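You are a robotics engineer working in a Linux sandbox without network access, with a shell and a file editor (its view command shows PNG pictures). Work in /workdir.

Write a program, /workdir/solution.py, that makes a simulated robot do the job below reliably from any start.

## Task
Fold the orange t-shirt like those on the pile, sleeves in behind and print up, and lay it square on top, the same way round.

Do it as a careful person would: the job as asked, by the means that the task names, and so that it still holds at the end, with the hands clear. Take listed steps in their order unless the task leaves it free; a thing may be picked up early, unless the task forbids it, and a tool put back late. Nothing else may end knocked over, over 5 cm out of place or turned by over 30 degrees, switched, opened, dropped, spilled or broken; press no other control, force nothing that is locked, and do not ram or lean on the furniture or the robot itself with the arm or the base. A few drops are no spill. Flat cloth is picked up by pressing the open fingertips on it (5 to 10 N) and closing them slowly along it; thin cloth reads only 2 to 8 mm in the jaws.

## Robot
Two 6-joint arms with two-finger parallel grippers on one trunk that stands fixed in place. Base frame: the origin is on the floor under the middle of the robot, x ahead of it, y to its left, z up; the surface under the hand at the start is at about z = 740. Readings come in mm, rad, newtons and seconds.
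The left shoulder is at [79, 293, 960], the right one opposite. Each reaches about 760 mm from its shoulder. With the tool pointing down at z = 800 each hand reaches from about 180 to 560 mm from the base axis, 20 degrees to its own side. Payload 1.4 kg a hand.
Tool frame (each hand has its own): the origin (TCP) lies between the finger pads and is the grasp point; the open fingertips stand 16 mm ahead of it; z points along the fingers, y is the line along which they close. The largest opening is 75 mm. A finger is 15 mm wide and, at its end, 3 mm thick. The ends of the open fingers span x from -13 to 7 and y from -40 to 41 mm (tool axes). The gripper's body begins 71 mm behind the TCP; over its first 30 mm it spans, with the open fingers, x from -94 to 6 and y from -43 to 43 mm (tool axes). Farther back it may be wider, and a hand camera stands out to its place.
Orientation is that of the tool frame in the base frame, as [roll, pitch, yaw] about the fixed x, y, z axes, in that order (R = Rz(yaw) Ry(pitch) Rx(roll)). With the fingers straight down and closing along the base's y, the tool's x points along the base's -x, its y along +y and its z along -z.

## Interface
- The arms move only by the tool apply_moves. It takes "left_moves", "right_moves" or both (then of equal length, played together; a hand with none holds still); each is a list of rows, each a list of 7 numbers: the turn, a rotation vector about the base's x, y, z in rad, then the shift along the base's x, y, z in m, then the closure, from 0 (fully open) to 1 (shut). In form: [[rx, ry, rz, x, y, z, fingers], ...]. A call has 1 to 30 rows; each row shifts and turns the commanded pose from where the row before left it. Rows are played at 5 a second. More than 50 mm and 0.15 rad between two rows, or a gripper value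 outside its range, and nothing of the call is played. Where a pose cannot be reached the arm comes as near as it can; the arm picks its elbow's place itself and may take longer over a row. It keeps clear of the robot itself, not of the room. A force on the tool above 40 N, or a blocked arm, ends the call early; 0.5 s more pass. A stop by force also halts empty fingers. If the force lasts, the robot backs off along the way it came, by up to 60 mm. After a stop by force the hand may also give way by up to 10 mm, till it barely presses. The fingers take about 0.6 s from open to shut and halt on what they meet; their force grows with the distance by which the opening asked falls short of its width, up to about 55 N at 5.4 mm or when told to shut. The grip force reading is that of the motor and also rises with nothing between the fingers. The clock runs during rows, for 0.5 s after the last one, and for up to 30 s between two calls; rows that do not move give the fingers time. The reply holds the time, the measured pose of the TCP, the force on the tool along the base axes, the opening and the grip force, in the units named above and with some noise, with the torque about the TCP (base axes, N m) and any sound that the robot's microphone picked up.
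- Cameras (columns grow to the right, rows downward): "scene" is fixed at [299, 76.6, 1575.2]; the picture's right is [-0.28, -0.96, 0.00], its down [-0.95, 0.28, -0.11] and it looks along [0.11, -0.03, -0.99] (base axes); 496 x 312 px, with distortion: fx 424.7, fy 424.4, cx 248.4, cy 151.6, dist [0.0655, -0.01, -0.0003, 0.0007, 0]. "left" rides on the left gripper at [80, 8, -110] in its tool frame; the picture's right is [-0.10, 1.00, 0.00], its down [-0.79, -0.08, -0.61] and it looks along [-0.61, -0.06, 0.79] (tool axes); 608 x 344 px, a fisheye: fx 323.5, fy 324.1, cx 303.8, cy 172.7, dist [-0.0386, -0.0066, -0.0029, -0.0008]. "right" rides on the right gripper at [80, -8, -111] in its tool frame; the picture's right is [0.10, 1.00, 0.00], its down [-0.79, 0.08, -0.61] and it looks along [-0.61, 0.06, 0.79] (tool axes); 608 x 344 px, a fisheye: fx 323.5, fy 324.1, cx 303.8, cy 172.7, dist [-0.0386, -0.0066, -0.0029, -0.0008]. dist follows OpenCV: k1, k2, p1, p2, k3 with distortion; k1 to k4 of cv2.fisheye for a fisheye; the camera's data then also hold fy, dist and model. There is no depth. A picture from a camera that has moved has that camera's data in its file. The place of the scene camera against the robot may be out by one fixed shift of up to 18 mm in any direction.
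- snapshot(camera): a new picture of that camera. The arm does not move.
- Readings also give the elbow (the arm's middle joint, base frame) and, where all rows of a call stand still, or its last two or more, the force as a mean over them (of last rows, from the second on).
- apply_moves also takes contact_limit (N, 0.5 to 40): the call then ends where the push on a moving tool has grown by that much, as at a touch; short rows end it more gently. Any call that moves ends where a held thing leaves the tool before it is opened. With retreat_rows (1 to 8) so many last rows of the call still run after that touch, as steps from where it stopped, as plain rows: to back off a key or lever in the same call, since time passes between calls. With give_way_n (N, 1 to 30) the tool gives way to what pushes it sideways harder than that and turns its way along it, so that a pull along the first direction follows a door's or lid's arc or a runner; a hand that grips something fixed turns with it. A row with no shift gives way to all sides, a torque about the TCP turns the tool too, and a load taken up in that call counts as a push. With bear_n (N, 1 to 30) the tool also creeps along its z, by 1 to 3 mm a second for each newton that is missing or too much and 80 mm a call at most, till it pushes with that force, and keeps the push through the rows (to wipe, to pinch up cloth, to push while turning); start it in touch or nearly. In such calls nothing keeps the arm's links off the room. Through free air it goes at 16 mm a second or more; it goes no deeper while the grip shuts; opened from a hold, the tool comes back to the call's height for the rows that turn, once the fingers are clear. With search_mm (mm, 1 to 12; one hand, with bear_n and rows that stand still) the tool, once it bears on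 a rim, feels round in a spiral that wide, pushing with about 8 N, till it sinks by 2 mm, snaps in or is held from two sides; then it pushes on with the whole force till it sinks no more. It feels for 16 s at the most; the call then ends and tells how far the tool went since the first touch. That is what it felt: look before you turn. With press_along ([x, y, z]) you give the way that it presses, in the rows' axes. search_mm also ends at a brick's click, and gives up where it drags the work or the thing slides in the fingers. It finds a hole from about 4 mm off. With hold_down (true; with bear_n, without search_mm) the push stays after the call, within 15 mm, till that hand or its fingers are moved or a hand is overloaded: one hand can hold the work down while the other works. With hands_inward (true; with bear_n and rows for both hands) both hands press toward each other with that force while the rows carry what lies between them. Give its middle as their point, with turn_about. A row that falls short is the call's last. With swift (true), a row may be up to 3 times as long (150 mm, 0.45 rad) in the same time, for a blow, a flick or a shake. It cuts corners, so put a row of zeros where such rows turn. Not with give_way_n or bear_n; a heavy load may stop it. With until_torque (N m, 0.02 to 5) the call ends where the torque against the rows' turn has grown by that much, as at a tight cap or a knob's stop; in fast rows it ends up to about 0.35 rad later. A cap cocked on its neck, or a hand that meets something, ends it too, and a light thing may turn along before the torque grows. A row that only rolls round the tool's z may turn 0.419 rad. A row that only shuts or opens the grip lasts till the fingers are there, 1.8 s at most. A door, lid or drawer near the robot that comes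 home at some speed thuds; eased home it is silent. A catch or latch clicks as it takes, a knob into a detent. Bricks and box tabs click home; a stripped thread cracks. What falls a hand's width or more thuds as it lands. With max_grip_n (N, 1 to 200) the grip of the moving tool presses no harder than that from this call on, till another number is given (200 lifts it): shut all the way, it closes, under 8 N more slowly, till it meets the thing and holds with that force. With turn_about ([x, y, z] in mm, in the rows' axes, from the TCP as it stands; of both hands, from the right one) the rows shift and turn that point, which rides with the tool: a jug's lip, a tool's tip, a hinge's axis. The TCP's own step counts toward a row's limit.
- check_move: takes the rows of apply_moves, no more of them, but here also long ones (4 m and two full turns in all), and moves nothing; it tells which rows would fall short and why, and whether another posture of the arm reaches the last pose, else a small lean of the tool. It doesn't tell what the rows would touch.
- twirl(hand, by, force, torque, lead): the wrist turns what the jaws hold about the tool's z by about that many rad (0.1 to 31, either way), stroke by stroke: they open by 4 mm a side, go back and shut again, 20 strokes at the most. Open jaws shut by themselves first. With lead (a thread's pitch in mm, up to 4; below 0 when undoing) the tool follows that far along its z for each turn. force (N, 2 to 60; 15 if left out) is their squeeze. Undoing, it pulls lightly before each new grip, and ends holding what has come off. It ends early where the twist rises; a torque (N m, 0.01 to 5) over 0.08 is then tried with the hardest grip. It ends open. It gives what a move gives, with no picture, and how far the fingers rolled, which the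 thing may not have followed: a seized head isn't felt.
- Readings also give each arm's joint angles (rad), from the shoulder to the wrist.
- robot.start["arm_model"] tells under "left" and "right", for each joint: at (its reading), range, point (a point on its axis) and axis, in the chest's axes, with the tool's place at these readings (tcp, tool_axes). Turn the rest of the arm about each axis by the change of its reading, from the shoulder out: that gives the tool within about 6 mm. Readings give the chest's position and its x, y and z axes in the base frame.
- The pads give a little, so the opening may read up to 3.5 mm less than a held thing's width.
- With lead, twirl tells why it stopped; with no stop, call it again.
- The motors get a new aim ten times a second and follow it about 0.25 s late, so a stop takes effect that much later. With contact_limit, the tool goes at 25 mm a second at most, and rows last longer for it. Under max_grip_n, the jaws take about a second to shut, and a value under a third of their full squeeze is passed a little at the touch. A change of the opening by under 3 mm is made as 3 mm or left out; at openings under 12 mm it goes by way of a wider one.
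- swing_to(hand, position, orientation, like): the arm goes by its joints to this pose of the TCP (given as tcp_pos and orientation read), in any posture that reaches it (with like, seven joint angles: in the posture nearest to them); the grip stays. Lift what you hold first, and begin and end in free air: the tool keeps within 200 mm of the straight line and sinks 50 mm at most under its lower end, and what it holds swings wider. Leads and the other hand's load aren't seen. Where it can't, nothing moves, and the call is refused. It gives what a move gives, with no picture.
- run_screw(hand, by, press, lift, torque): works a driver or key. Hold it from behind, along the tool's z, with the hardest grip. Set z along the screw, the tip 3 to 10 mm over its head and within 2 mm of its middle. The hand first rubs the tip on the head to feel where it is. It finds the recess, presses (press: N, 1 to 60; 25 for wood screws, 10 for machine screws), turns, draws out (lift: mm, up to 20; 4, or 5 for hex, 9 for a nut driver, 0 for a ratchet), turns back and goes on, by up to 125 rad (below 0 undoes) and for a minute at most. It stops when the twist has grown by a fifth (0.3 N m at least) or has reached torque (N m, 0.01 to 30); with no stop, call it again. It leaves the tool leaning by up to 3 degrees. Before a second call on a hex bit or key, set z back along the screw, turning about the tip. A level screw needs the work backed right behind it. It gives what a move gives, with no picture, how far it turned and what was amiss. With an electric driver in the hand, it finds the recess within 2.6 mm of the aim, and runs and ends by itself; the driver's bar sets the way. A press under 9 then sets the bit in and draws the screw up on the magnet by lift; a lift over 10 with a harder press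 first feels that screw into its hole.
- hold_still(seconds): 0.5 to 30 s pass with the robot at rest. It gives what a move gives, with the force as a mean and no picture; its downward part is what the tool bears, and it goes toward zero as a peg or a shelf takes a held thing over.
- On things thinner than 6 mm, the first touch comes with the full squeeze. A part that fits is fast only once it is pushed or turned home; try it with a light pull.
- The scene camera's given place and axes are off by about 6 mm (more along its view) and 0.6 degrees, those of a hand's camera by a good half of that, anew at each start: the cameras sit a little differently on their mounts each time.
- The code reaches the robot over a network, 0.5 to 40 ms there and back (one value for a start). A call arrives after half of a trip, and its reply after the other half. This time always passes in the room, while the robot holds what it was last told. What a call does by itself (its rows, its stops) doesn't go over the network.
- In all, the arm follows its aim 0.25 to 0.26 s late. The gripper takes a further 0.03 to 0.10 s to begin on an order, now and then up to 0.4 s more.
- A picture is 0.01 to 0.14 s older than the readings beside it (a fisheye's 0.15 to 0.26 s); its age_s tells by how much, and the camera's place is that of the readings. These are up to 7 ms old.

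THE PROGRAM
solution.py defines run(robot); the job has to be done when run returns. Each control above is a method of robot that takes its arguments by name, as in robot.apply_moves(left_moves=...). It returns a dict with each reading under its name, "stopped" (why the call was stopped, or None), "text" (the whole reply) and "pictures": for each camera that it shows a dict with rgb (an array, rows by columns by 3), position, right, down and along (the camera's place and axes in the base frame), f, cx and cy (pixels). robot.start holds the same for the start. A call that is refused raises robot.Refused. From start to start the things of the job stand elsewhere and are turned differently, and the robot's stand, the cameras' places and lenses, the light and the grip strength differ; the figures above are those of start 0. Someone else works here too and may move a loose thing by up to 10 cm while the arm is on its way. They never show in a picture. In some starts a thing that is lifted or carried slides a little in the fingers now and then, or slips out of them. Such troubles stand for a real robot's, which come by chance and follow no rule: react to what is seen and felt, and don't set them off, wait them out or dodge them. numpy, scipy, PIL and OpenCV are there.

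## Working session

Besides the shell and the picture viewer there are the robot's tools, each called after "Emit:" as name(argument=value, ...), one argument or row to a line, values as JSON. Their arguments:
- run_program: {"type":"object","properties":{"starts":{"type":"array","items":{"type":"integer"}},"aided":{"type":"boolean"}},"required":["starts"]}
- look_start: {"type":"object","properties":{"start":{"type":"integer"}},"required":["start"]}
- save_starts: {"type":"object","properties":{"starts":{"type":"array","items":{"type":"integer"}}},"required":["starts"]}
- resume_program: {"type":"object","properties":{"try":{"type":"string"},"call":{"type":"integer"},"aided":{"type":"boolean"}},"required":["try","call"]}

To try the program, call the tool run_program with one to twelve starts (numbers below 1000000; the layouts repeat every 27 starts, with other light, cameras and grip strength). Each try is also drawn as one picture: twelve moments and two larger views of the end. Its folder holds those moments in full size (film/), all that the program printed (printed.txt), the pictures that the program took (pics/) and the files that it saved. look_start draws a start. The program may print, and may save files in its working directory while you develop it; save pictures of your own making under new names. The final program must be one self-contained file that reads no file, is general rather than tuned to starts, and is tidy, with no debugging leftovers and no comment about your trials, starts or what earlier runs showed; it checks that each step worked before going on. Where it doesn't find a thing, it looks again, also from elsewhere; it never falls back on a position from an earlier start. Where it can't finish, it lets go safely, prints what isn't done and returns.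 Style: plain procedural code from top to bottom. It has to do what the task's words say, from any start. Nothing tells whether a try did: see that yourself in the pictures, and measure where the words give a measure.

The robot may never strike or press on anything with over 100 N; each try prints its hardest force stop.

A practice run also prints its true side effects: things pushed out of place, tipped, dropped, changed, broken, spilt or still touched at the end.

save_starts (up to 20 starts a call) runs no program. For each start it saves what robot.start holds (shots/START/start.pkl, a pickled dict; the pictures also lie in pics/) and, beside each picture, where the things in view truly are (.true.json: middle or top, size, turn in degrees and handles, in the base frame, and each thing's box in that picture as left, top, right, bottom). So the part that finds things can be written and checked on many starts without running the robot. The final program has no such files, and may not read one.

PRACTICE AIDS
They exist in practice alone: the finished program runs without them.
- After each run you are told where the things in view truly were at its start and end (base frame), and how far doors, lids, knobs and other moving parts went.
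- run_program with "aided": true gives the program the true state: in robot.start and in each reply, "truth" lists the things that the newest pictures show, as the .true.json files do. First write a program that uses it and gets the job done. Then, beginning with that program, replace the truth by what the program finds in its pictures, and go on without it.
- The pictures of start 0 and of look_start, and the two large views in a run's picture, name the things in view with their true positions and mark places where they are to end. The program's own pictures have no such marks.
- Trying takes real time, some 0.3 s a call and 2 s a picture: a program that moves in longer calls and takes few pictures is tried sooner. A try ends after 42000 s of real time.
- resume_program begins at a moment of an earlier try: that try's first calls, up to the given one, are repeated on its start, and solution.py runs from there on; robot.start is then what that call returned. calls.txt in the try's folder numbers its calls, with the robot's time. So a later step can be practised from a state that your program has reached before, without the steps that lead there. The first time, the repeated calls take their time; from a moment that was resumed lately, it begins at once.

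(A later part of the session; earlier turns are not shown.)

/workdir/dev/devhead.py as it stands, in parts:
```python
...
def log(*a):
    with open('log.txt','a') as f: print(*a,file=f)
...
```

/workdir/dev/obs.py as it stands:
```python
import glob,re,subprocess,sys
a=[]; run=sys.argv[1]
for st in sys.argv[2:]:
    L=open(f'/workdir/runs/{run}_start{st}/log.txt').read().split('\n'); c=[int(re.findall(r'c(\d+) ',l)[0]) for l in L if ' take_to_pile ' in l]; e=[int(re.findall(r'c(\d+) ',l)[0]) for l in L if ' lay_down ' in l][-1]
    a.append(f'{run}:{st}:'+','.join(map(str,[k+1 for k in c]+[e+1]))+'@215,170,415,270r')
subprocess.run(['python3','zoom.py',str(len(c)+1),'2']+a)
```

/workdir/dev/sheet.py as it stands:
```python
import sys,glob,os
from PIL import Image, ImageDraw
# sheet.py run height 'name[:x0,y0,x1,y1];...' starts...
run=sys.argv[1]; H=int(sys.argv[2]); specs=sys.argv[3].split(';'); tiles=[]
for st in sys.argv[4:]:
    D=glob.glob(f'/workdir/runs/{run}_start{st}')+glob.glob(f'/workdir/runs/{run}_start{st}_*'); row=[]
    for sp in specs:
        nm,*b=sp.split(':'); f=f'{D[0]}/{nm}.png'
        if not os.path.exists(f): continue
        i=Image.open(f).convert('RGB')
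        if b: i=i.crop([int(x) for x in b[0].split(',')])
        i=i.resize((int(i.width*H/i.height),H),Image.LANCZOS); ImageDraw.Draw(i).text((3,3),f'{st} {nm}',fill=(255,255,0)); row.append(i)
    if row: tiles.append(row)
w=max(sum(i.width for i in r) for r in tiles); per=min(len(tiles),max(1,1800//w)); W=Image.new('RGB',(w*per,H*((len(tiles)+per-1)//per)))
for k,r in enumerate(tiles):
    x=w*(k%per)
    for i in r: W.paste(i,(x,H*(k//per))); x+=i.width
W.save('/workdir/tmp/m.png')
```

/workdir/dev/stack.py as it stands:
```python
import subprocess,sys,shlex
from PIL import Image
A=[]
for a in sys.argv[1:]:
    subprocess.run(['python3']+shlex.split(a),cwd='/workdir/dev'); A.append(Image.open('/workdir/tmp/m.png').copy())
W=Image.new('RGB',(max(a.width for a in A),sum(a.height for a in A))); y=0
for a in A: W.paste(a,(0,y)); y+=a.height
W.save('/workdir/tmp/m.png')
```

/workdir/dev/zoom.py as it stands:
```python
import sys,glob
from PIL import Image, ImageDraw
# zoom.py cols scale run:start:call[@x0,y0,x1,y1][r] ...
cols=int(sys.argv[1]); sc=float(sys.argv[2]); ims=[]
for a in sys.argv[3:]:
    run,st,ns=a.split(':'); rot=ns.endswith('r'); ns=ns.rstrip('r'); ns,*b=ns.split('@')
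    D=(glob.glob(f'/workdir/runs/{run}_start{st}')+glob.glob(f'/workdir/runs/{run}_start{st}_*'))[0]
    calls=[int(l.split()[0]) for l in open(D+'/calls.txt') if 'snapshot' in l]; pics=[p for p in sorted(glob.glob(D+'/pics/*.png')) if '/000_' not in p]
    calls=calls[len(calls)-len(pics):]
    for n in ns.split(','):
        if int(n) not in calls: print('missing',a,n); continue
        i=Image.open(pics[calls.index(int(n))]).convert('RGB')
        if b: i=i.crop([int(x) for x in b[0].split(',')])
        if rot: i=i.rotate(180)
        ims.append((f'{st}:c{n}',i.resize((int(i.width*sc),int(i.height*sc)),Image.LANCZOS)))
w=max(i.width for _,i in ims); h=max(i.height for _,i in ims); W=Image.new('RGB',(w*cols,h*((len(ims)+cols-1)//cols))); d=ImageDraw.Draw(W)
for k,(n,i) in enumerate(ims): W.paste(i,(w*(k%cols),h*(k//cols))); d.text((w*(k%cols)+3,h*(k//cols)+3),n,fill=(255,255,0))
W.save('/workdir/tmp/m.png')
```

View /workdir/tmp/m.png

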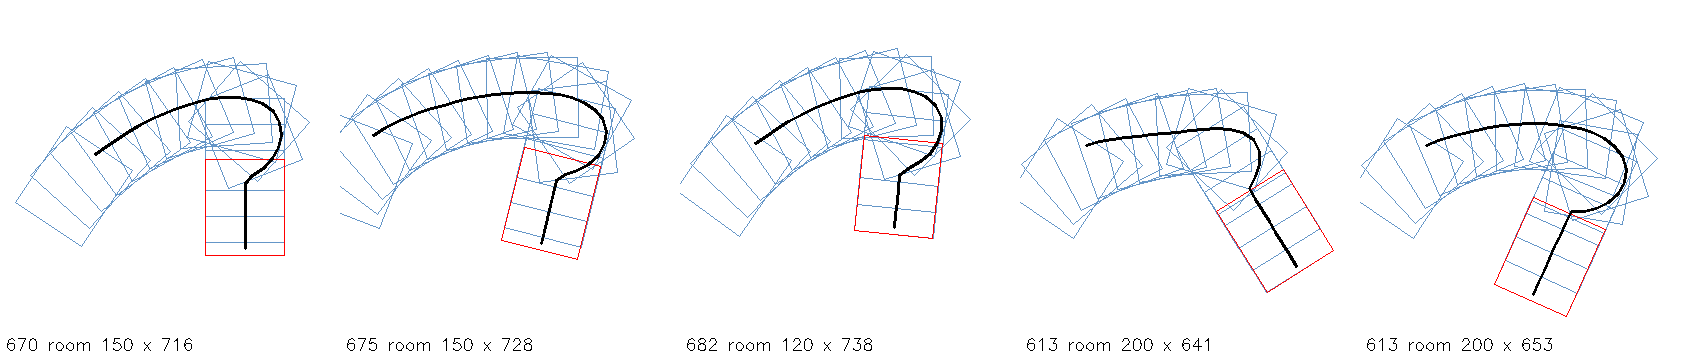

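Emit:
run_program(
  starts=[54,55,57,58,60,61,62,63,64,65,66,67],
  aided=true,
)

```text
start 54: the program ran to its end; ended at 148 s after 132 calls; force stops 0; side effects: none; picture: runs/013_start54/film.png
truly, at the start (base frame, mm): orange t-shirt middle [529.0, -1.0, 742.0], its own corners (two of the hem, then the upper outer ends) [[313.0, -188.0, 742.0], [284.0, 144.0, 742.0], [621.0, 260.0, 743.0], [666.0, -242.0, 743.0]], the middle of its top edge [731.0, 17.0, 742.0], 100% lying open
truly, at the end (base frame, mm): orange t-shirt middle [454.0, -433.0, 797.0], its own corners (two of the hem, then the upper outer ends) [[519.0, -401.0, 788.0], [530.0, -496.0, 788.0], [490.0, -398.0, 806.0], [504.0, -451.0, 791.0]], the middle of its top edge [573.0, -426.0, 798.0], 28% lying open; folded orange t-shirt middle [440.0, -436.0, 771.0], turned -88.0 degrees; folded orange t-shirt middle [461.0, -434.0, 750.0], turned -93.0 degrees
The shirt lies folded on the pile.

start 55: the program ran to its end; ended at 151 s after 138 calls; force stops 0; side effects: none; picture: runs/013_start55/film.png
truly, at the start (base frame, mm): orange t-shirt middle [456.0, -15.0, 742.0], its own corners (two of the hem, then the upper outer ends) [[227.0, -185.0, 742.0], [222.0, 148.0, 742.0], [567.0, 239.0, 743.0], [574.0, -266.0, 743.0]], the middle of its top edge [659.0, -12.0, 742.0], 100% lying open; folded orange t-shirt middle [452.0, -388.0, 771.0], turned -83.0 degrees; folded orange t-shirt middle [464.0, -379.0, 750.0], turned -86.0 degrees
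truly, at the end (base frame, mm): orange t-shirt middle [445.0, -388.0, 799.0], its own corners (two of the hem, then the upper outer ends) [[529.0, -357.0, 792.0], [503.0, -415.0, 791.0], [485.0, -325.0, 787.0], [495.0, -407.0, 807.0]], the middle of its top edge [557.0, -365.0, 787.0], 27% lying open; folded orange t-shirt middle [446.0, -388.0, 771.0], turned -82.0 degrees; folded orange t-shirt middle [464.0, -379.0, 750.0], turned -86.0 degrees
The shirt lies folded on the pile.

start 57: the program ran to its end; ended at 147 s after 132 calls; force stops 0; side effects: none; picture: runs/013_start57/film.png
truly, at the start (base frame, mm): orange t-shirt middle [475.0, -42.0, 742.0], its own corners (two of the hem, then the upper outer ends) [[223.0, -175.0, 742.0], [268.0, 155.0, 742.0], [623.0, 193.0, 743.0], [554.0, -307.0, 743.0]], the middle of its top edge [676.0, -69.0, 742.0], 100% lying open; folded orange t-shirt middle [448.0, -455.0, 771.0], turned -102.0 degrees; folded orange t-shirt middle [458.0, -456.0, 750.0], turned -105.0 degrees
truly, at the end (base frame, mm): orange t-shirt middle [448.0, -461.0, 797.0], its own corners (two of the hem, then the upper outer ends) [[545.0, -428.0, 793.0], [491.0, -541.0, 787.0], [495.0, -440.0, 802.0], [482.0, -495.0, 791.0]], the middle of its top edge [567.0, -469.0, 780.0], 28% lying open; folded orange t-shirt middle [448.0, -455.0, 771.0], turned -102.0 degrees; folded orange t-shirt middle [458.0, -456.0, 750.0], turned -105.0 degrees
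The shirt lies folded on the pile.

start 58: the program ran to its end; ended at 154 s after 138 calls; force stops 0; side effects: none; picture: runs/013_start58/film.png
truly, at the start (base frame, mm): orange t-shirt middle [440.0, 63.0, 742.0], its own corners (two of the hem, then the upper outer ends) [[203.0, -96.0, 742.0], [214.0, 236.0, 742.0], [563.0, 311.0, 743.0], [547.0, -193.0, 743.0]], the middle of its top edge [643.0, 56.0, 742.0], 100% lying open; folded orange t-shirt middle [333.0, -307.0, 771.0], turned -114.0 degrees; folded orange t-shirt middle [342.0, -303.0, 750.0], turned -117.0 degrees
truly, at the end (base frame, mm): orange t-shirt middle [327.0, -295.0, 802.0], its own corners (two of the hem, then the upper outer ends) [[353.0, -373.0, 792.0], [419.0, -367.0, 800.0], [353.0, -298.0, 793.0], [385.0, -275.0, 817.0]], the middle of its top edge [443.0, -272.0, 783.0], 20% lying open; folded orange t-shirt middle [333.0, -307.0, 771.0], turned -114.0 degrees; folded orange t-shirt middle [342.0, -303.0, 750.0], turned -117.0 degrees
The shirt lies folded on the pile.

start 60: the program ran to its end; ended at 153 s after 132 calls; force stops 0; side effects: none; picture: runs/013_start60/film.png
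truly, at the start (base frame, mm): orange t-shirt middle [473.0, 43.0, 742.0], its own corners (two of the hem, then the upper outer ends) [[268.0, -156.0, 742.0], [220.0, 174.0, 742.0], [550.0, 309.0, 743.0], [624.0, -190.0, 743.0]], the middle of its top edge [674.0, 73.0, 742.0], 100% lying open; folded orange t-shirt middle [395.0, -462.0, 771.0], turned -58.0 degrees; folded orange t-shirt middle [401.0, -457.0, 750.0], turned -61.0 degrees
truly, at the end (base frame, mm): orange t-shirt middle [391.0, -472.0, 796.0], its own corners (two of the hem, then the upper outer ends) [[429.0, -398.0, 793.0], [491.0, -498.0, 786.0], [412.0, -418.0, 802.0], [434.0, -458.0, 791.0]], the middle of its top edge [496.0, -418.0, 778.0], 29% lying open; folded orange t-shirt middle [387.0, -466.0, 771.0], turned -60.0 degrees; folded orange t-shirt middle [399.0, -458.0, 750.0], turned -61.0 degrees
The shirt lies folded on the pile.

start 61: the program ran to its end; ended at 154 s after 132 calls; force stops 0; side effects: none; picture: runs/013_start61/film.png
truly, at the start (base frame, mm): orange t-shirt middle [524.0, 19.0, 742.0], its own corners (two of the hem, then the upper outer ends) [[275.0, -120.0, 742.0], [313.0, 211.0, 742.0], [667.0, 257.0, 743.0], [610.0, -244.0, 743.0]], the middle of its top edge [726.0, -4.0, 742.0], 100% lying open; folded orange t-shirt middle [420.0, -399.0, 771.0], turned -101.0 degrees; folded orange t-shirt middle [430.0, -401.0, 750.0], turned -103.0 degrees
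truly, at the end (base frame, mm): orange t-shirt middle [424.0, -395.0, 796.0], its own corners (two of the hem, then the upper outer ends) [[510.0, -345.0, 792.0], [477.0, -486.0, 798.0], [491.0, -372.0, 785.0], [480.0, -451.0, 791.0]], the middle of its top edge [536.0, -421.0, 788.0], 29% lying open; folded orange t-shirt middle [420.0, -398.0, 771.0], turned -101.0 degrees; folded orange t-shirt middle [430.0, -401.0, 750.0], turned -103.0 degrees
The shirt lies folded on the pile.

start 62: the program ran to its end; ended at 150 s after 138 calls; force stops 0; side effects: none; picture: runs/013_start62/film.png
truly, at the start (base frame, mm): orange t-shirt middle [449.0, 44.0, 742.0], its own corners (two of the hem, then the upper outer ends) [[194.0, -84.0, 742.0], [246.0, 245.0, 742.0], [602.0, 276.0, 743.0], [523.0, -223.0, 743.0]], the middle of its top edge [649.0, 13.0, 742.0], 100% lying open; folded orange t-shirt middle [354.0, -437.0, 771.0], turned -69.0 degrees; folded orange t-shirt middle [362.0, -428.0, 750.0], turned -72.0 degrees
truly, at the end (base frame, mm): orange t-shirt middle [345.0, -434.0, 794.0], its own corners (two of the hem, then the upper outer ends) [[388.0, -335.0, 792.0], [435.0, -469.0, 787.0], [379.0, -377.0, 788.0], [403.0, -437.0, 790.0]], the middle of its top edge [456.0, -382.0, 783.0], 31% lying open; folded orange t-shirt middle [354.0, -437.0, 771.0], turned -69.0 degrees; folded orange t-shirt middle [362.0, -428.0, 750.0], turned -72.0 degrees
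The shirt lies folded on the pile.

start 63: the program ran to its end; ended at 153 s after 132 calls; force stops 0; side effects: none; picture: runs/013_start63/film.png
truly, at the start (base frame, mm): orange t-shirt middle [486.0, 3.0, 742.0], its own corners (two of the hem, then the upper outer ends) [[311.0, -223.0, 742.0], [217.0, 97.0, 742.0], [524.0, 277.0, 743.0], [668.0, -207.0, 743.0]], the middle of its top edge [680.0, 60.0, 742.0], 100% lying open; folded orange t-shirt middle [433.0, -415.0, 771.0], turned -73.0 degrees; folded orange t-shirt middle [442.0, -404.0, 750.0], turned -76.0 degrees
truly, at the end (base frame, mm): orange t-shirt middle [429.0, -422.0, 795.0], its own corners (two of the hem, then the upper outer ends) [[473.0, -338.0, 795.0], [538.0, -489.0, 791.0], [463.0, -364.0, 793.0], [488.0, -431.0, 791.0]], the middle of its top edge [538.0, -385.0, 773.0], 31% lying open; folded orange t-shirt middle [423.0, -417.0, 771.0], turned -74.0 degrees; folded orange t-shirt middle [441.0, -404.0, 750.0], turned -76.0 degrees
The shirt lies folded on the pile.

start 64: the program ran to its end; ended at 151 s after 132 calls; force stops 0; side effects: none; picture: runs/013_start64/film.png
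truly, at the start (base frame, mm): orange t-shirt middle [513.0, 11.0, 742.0], its own corners (two of the hem, then the upper outer ends) [[337.0, -213.0, 742.0], [244.0, 107.0, 742.0], [553.0, 285.0, 743.0], [693.0, -200.0, 743.0]], the middle of its top edge [708.0, 67.0, 742.0], 100% lying open; folded orange t-shirt middle [451.0, -448.0, 771.0], turned -98.0 degrees; folded orange t-shirt middle [461.0, -451.0, 750.0], turned -101.0 degrees
truly, at the end (base frame, mm): orange t-shirt middle [453.0, -443.0, 799.0], its own corners (two of the hem, then the upper outer ends) [[533.0, -429.0, 783.0], [537.0, -502.0, 796.0], [491.0, -397.0, 802.0], [491.0, -440.0, 802.0]], the middle of its top edge [568.0, -437.0, 805.0], 27% lying open; folded orange t-shirt middle [450.0, -448.0, 771.0], turned -98.0 degrees; folded orange t-shirt middle [461.0, -451.0, 750.0], turned -101.0 degrees
The shirt lies folded on the pile.

start 65: the program ran to its end; ended at 156 s after 132 calls; force stops 0; side effects: none; picture: runs/013_start65/film.png
truly, at the start (base frame, mm): orange t-shirt middle [453.0, 130.0, 742.0], its own corners (two of the hem, then the upper outer ends) [[197.0, 4.0, 742.0], [252.0, 333.0, 742.0], [608.0, 360.0, 743.0], [524.0, -138.0, 743.0]], the middle of its top edge [653.0, 96.0, 742.0], 100% lying open; folded orange t-shirt middle [461.0, -357.0, 771.0], turned -104.0 degrees; folded orange t-shirt middle [470.0, -357.0, 750.0], turned -107.0 degrees
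truly, at the end (base frame, mm): orange t-shirt middle [457.0, -362.0, 797.0], its own corners (two of the hem, then the upper outer ends) [[541.0, -345.0, 791.0], [503.0, -433.0, 795.0], [483.0, -343.0, 798.0], [499.0, -413.0, 798.0]], the middle of its top edge [580.0, -365.0, 802.0], 28% lying open; folded orange t-shirt middle [461.0, -357.0, 771.0], turned -104.0 degrees; folded orange t-shirt middle [470.0, -357.0, 750.0], turned -107.0 degrees
The shirt lies folded on the pile.

start 66: the program ran to its end; ended at 218 s after 193 calls; force stops 0; side effects: none; picture: runs/013_start66/film.png
truly, at the start (base frame, mm): orange t-shirt middle [496.0, 42.0, 742.0], its own corners (two of the hem, then the upper outer ends) [[235.0, -74.0, 742.0], [303.0, 252.0, 742.0], [660.0, 266.0, 743.0], [557.0, -229.0, 743.0]], the middle of its top edge [695.0, 1.0, 742.0], 100% lying open; folded orange t-shirt middle [501.0, -375.0, 771.0], turned -96.0 degrees; folded orange t-shirt middle [511.0, -378.0, 750.0], turned -99.0 degrees
truly, at the end (base frame, mm): orange t-shirt middle [536.0, 37.0, 752.0], its own corners (two of the hem, then the upper outer ends) [[610.0, -24.0, 761.0], [613.0, 96.0, 765.0], [563.0, -6.0, 755.0], [571.0, 62.0, 755.0]], the middle of its top edge [656.0, 7.0, 742.0], 30% lying open; folded orange t-shirt middle [501.0, -375.0, 771.0], turned -96.0 degrees; folded orange t-shirt middle [511.0, -378.0, 750.0], turned -99.0 degrees
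Trouble in laying the shirt on the pile: the pile was not found
Trouble in laying the shirt on the pile: the pile was not found
Trouble in laying the shirt on the pile: the pile was not found
Not done: laying the shirt on the pile

start 67: the program ran to its end; ended at 157 s after 132 calls; force stops 0; side effects: none; picture: runs/013_start67/film.png
truly, at the start (base frame, mm): orange t-shirt middle [438.0, -129.0, 742.0], its own corners (two of the hem, then the upper outer ends) [[251.0, -344.0, 742.0], [175.0, -19.0, 742.0], [492.0, 143.0, 743.0], [607.0, -348.0, 743.0]], the middle of its top edge [635.0, -82.0, 742.0], 100% lying open; folded orange t-shirt middle [382.0, -509.0, 771.0], turned -82.0 degrees; folded orange t-shirt middle [394.0, -499.0, 750.0], turned -85.0 degrees
truly, at the end (base frame, mm): orange t-shirt middle [367.0, -488.0, 793.0], its own corners (two of the hem, then the upper outer ends) [[422.0, -396.0, 752.0], [474.0, -504.0, 788.0], [388.0, -431.0, 789.0], [410.0, -517.0, 796.0]], the middle of its top edge [476.0, -462.0, 783.0], 28% lying open; folded orange t-shirt middle [381.0, -509.0, 771.0], turned -82.0 degrees; folded orange t-shirt middle [394.0, -499.0, 750.0], turned -85.0 degrees
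The shirt lies folded on the pile.
```

```bash
cd /workdir/dev; cat > res.sh <<'E'
r=$1; shift; for s in "$@"; do f=../runs/${r}_start$s/log.txt; echo $s $(grep -h 'LAYOUT' $f | cut -c8-) '|' $(grep -h MEASURE $f | sed 's/.*\]//') '|' $(grep -h '^round' $f | awk '{print $4}') $(grep -h 'PILE now' $f | cut -c23- | sed 's/771.0//') $(grep -h RESULT $f | sed 's/own.*neck/neck/;s/RESULT corners//;s/, /,/g'); done
E
sh res.sh 013 54 57 67 55 65 58 61 64 60 62 63; python3 sheet.py 013 280 'packet:0,0,400,400;final' 54 57 67 55 65 58 61 64 60 62 63; grep -n 'pile\|look_at' ../runs/013_start66/log.txt | sed -n '3,9p' | cut -c1-110
```

```text
54 0 H 105 LEAN 22 | 422 187 207 199 | 150 [-18. -1.] 1.8 [[33,87],[33,-87],[245,-84],[233,86]] neck [248. 5.] top 824.0
57 3 H 105 LEAN 22 | 427 188 216 193 | 140 [-4. 7.] 0.0 [[11,-81],[221,-99],[231,87],[14,37]] neck [234. 11.] top 825.0
67 13 H 105 LEAN 22 | 425 187 200 202 | 200 [9. 5.] -0.3 [[0,95],[26,-84],[219,-39],[190,127]] neck [215. 33.] top 827.0
55 1 H 135 LEAN 22 | 428 179 211 190 | 155 [-8. 6.] 0.1 [[6,39],[27,-86],[231,-66],[217,106]] neck [228. 7.] top 825.0
65 11 H 135 LEAN 22 | 424 184 215 193 | 150 [1. 6.] -0.2 [[12,-89],[233,-75],[222,85],[18,82]] neck [232. 21.] top 826.0
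58 4 H 135 LEAN 0 | 424 196 210 208 | 200 [7. 1.] 0.1 [[60,-78],[220,-26],[212,101],[-18,21]] neck [201. 77.] top 836.0
61 7 H 135 LEAN 0 | 423 186 214 200 | 170 [-3. 8.] -0.5 [[20,-81],[237,-68],[225,99],[18,88]] neck [233. -0.] top 821.0
64 10 H 135 LEAN 0 | 426 192 213 212 | 150 [1. 5.] -0.7 [[4,37],[42,-96],[242,-47],[212,113]] neck [230. 27.] top 829.0
60 6 H 105 LEAN 0 | 424 187 218 188 | 200 [-3. 22.] -1.7 [[26,85],[22,-85],[217,-108],[231,75]] neck [233. -13.] top 838.0
62 8 H 105 LEAN 0 | 427 186 211 202 | 200 [ 4. -3.] 1.1 [[3,89],[8,-80],[221,-91],[211,112]] neck [229. 15.] top 816.0
63 9 H 105 LEAN 0 | 427 190 212 203 | 190 [-2. 13.] -1.2 [[13,77],[30,-100],[239,-97],[217,107]] neck [234. -1.] top 829.0
71: c83 look_at t=94/840 |r [ 274 -431  997] e=[-5 -1 -3] re=1 tilt=1 op=74.6
73: c87 look_at t=98/849 |r [ 249 -213  988] e=[-2  1 -9] re=1 tilt=2 op=74.6
75: c91 look_at t=104/858 |r [ 267 -446  996] e=[ 5 -1 -4] re=1 tilt=0 op=74.6
77: c95 look_at t=109/868 |r [ 396 -444  984] e=[-2  0 -3] re=0 tilt=6 op=74.6
79: c99 look_at t=112/875 |l [276 430 997] e=[-3  0 -3] re=1 tilt=1 op=74.8
81: c103 look_at t=117/883 |l [262 215 992] e=[-1  0 -8] re=1 tilt=1 op=74.8
83: c107 look_at t=122/893 |l [268 447 996] e=[ 6  3 -4] re=1 tilt=0 op=74.8
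```

View /workdir/tmp/m.png

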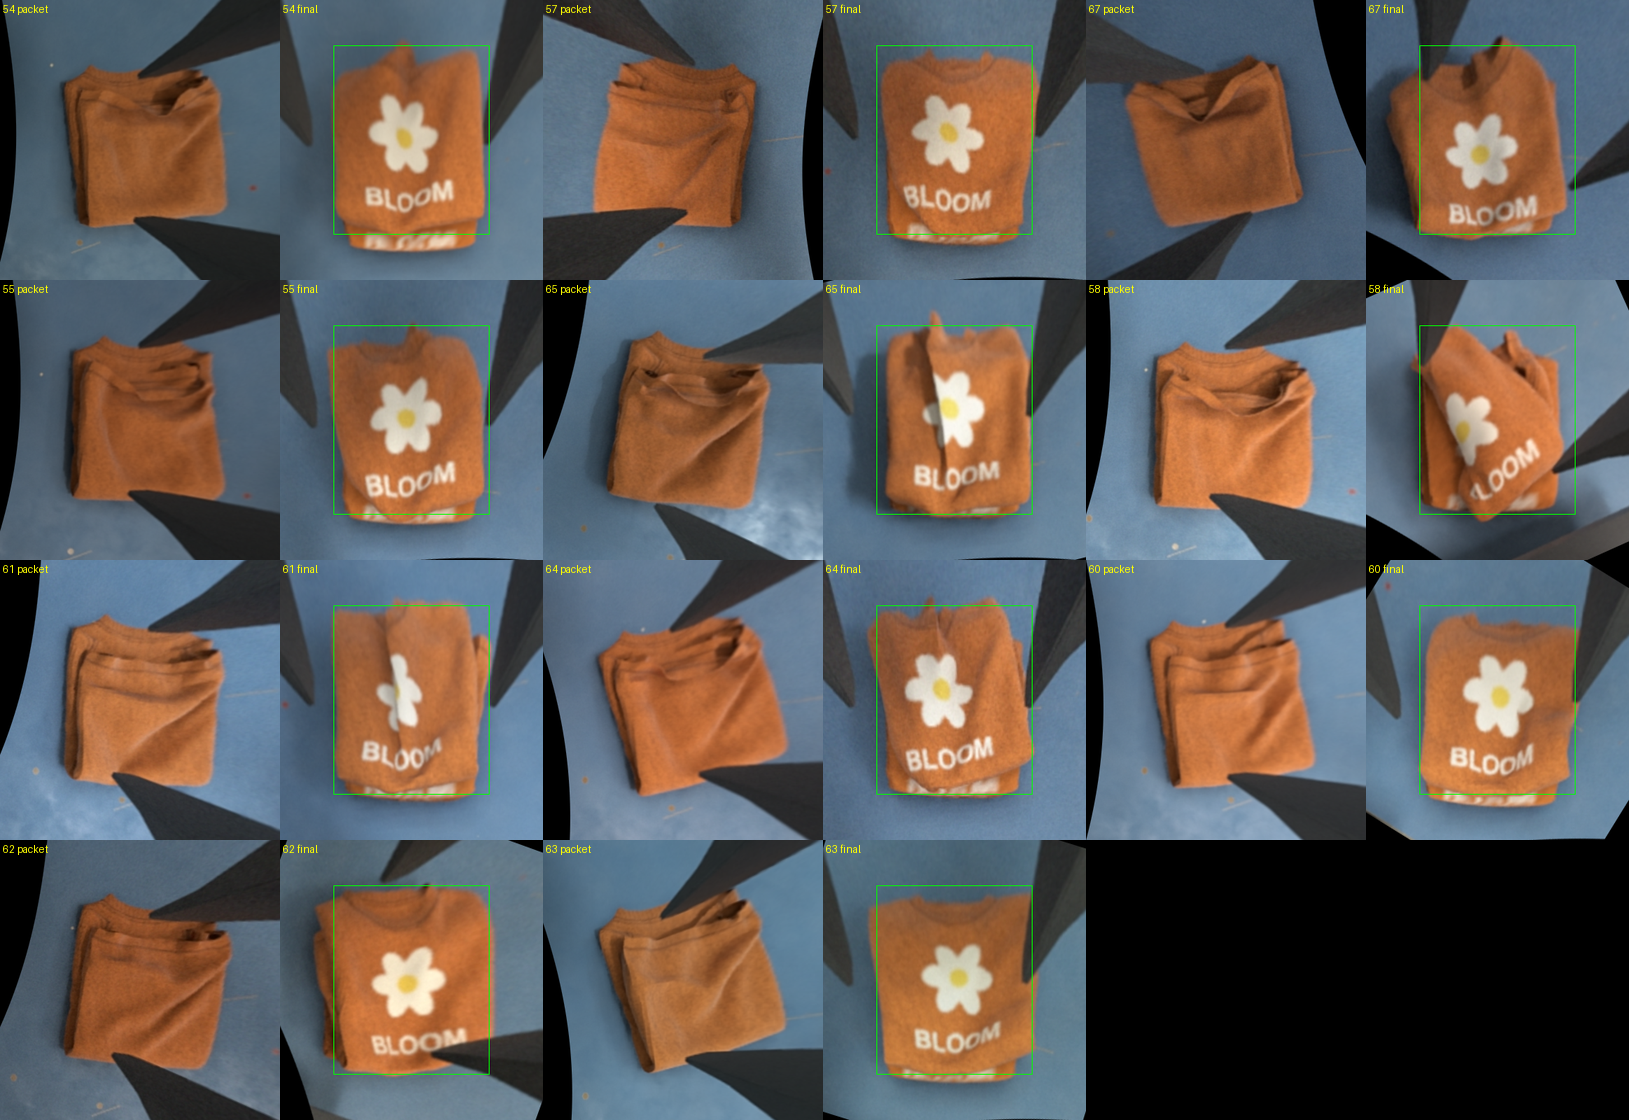

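```bash
cd /workdir/dev; python3 stack.py "obs.py 013 67 54 63 62" "zoom.py 3 .85 013:66:85,93,97"
```

```text
(no output)
```

View /workdir/tmp/m.png

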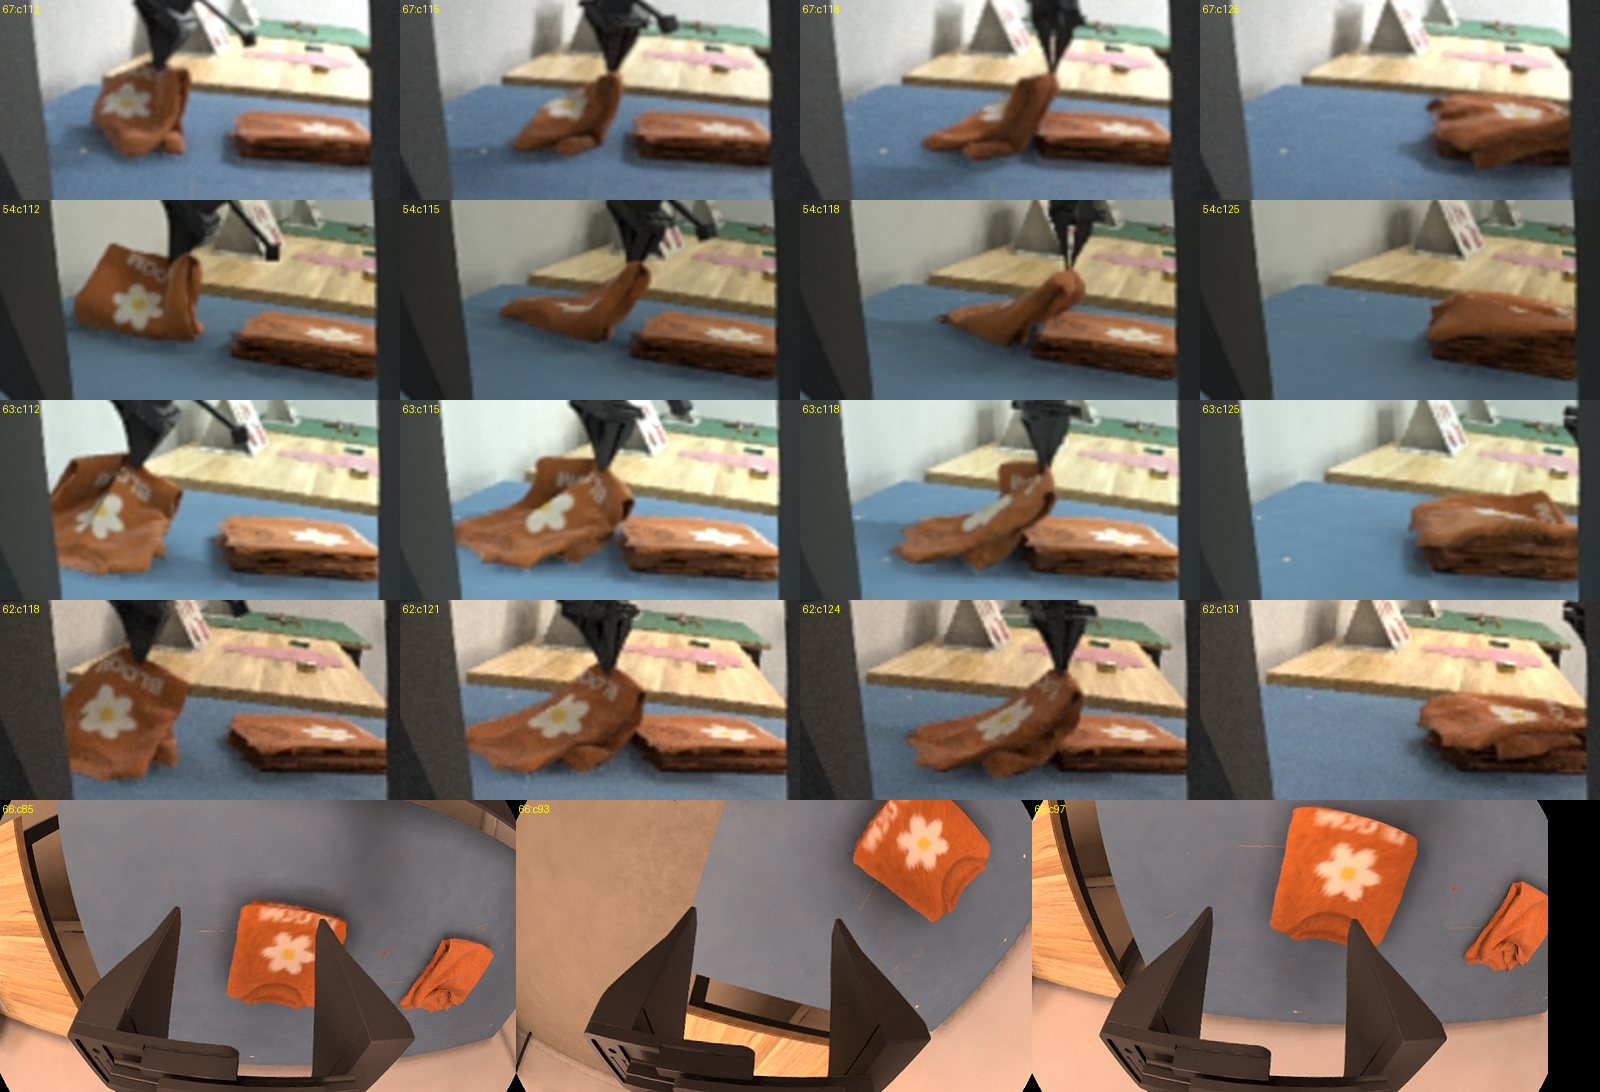

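```bash
cd /workdir/dev; python3 - <<'E'
import glob,re,subprocess,sys
a=[]
for run,sts in (('012',(27,28,30,33,34,35,36,37,38,40)),('013',(54,57,67,55,65,58,61,64,60,62,63))):
  for st in sts:
    L=open(f'/workdir/runs/{run}_start{st}/log.txt').read().split('\n'); r=[int(re.findall(r'c(\d+) ',l)[0]) for l in L if ' roll_over ' in l][-1]
    a.append(f'{run}:{st}:{r+1}@200,0,608,250')
subprocess.run(['python3','zoom.py','7','.62']+a)
E
cat > /tmp/t_c.py <<'E'
import glob,cv2,numpy as np
out=[]
for D in sorted(glob.glob('/workdir/runs/01[123]_start*')):
    for cam in ('scene','left','right'):
        f=sorted(glob.glob(D+f'/pics/*{cam}.png'))[2 if cam!='scene' else 1]
        im=cv2.GaussianBlur(cv2.imread(f)[...,::-1].astype(np.float32),(0,0),.7)+4; r,g,b=im.reshape(-1,3).T; ok=im.reshape(-1,3).max(1)>45
        br=np.log(b/r)[ok]; gr=np.log(g/r)[ok]; hi=br>np.percentile(br,80); lo=br<np.percentile(br,8)
        out.append((np.median(br[hi]),np.median(gr[hi]),np.median(br[lo]),np.median(gr[lo]),D[-7:],cam))
A=np.array([o[:4] for o in out]); np.set_printoptions(precision=2,suppress=True)
print('table b/r, g/r, cloth b/r, g/r'); print(np.percentile(A,[0,5,50,95,100],axis=0)); print('diff',np.percentile(A[:,2:]-A[:,:2],[0,5,50,95,100],axis=0).T)
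for o in sorted(out)[:4]+sorted(out)[-2:]: print(np.round(o[:4],2),o[4:])
E
python3 /tmp/t_c.py
```

```text
table b/r, g/r, cloth b/r, g/r
[[-0.01 -0.04 -1.56 -0.79]
 [ 0.31  0.19 -1.28 -0.58]
 [ 0.4   0.24 -1.18 -0.54]
 [ 0.52  0.31 -1.04 -0.46]
 [ 0.6   0.34 -0.95 -0.44]]
diff [[-1.66 -1.63 -1.57 -1.52 -1.5 ]
 [-0.81 -0.8  -0.77 -0.75 -0.74]]
[-0.01 -0.04 -1.56 -0.79] ('start66', 'right')
[ 0.29  0.18 -1.27 -0.58] ('start11', 'left')
[ 0.3   0.18 -1.33 -0.61] ('start27', 'scene')
[ 0.31  0.18 -1.23 -0.57] ('_start0', 'left')
[ 0.54  0.32 -1.11 -0.5 ] ('start33', 'scene')
[ 0.6   0.34 -0.95 -0.44] ('_start6', 'left')
```

View /workdir/tmp/m.png

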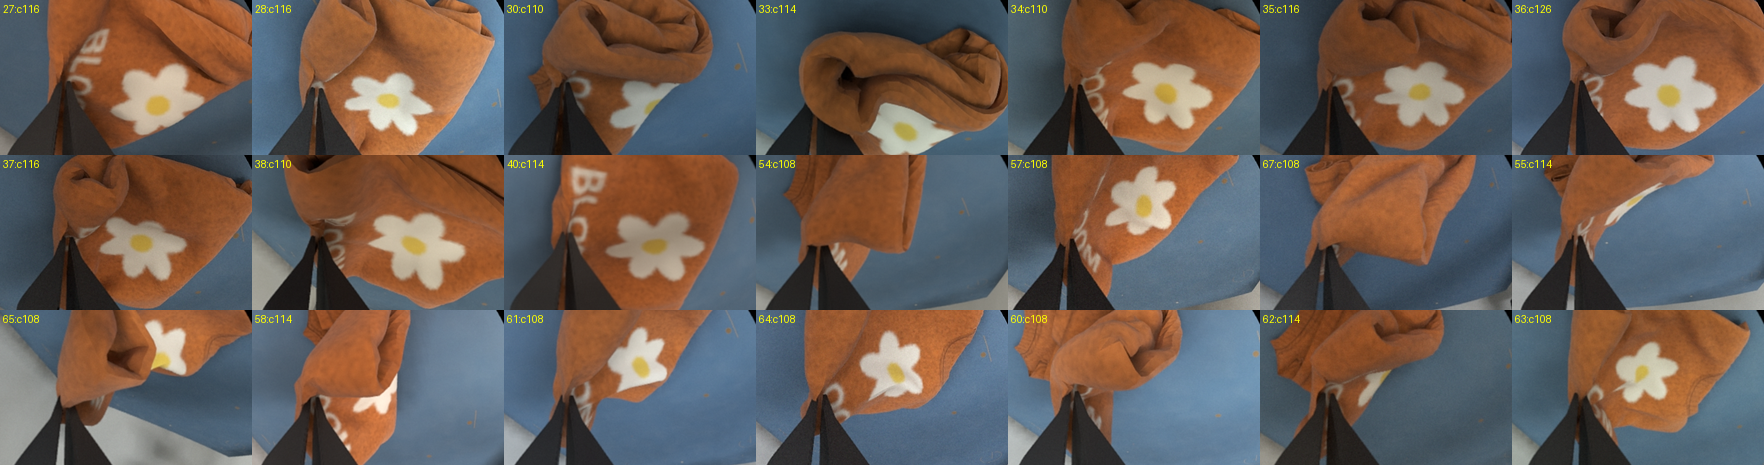

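```bash
cd /workdir/dev; cat > ends.py <<'E'
import glob,sys
from PIL import Image, ImageDraw
run=sys.argv[1]; ims=[]
for st in sys.argv[2:]:
    P=sorted(glob.glob(f'/workdir/runs/{run}_start{st}/pics/*right.png'))
    i=Image.open(P[-1]).convert('RGB').crop((130,20,480,320)); ImageDraw.Draw(i).text((3,3),st,fill=(255,255,0)); ims.append(i)
n=min(5,len(ims)); W=Image.new('RGB',(350*n,300*((len(ims)+n-1)//n)))
for k,i in enumerate(ims): W.paste(i,(350*(k%n),300*(k//n)))
W.save('/workdir/tmp/m.png')
E
python3 stack.py "ends.py 013 60 62 63 57 54" "ends.py 012 33 34 35 36 37"; ls ../runs/013_start63/film | tail -4; python3 -c "
from PIL import Image; print(Image.open('/workdir/runs/013_start63/film.png').size)"
```

```text
08_107s.png
09_113s.png
10_132s.png
11_153s.png
(1280, 1000)
```

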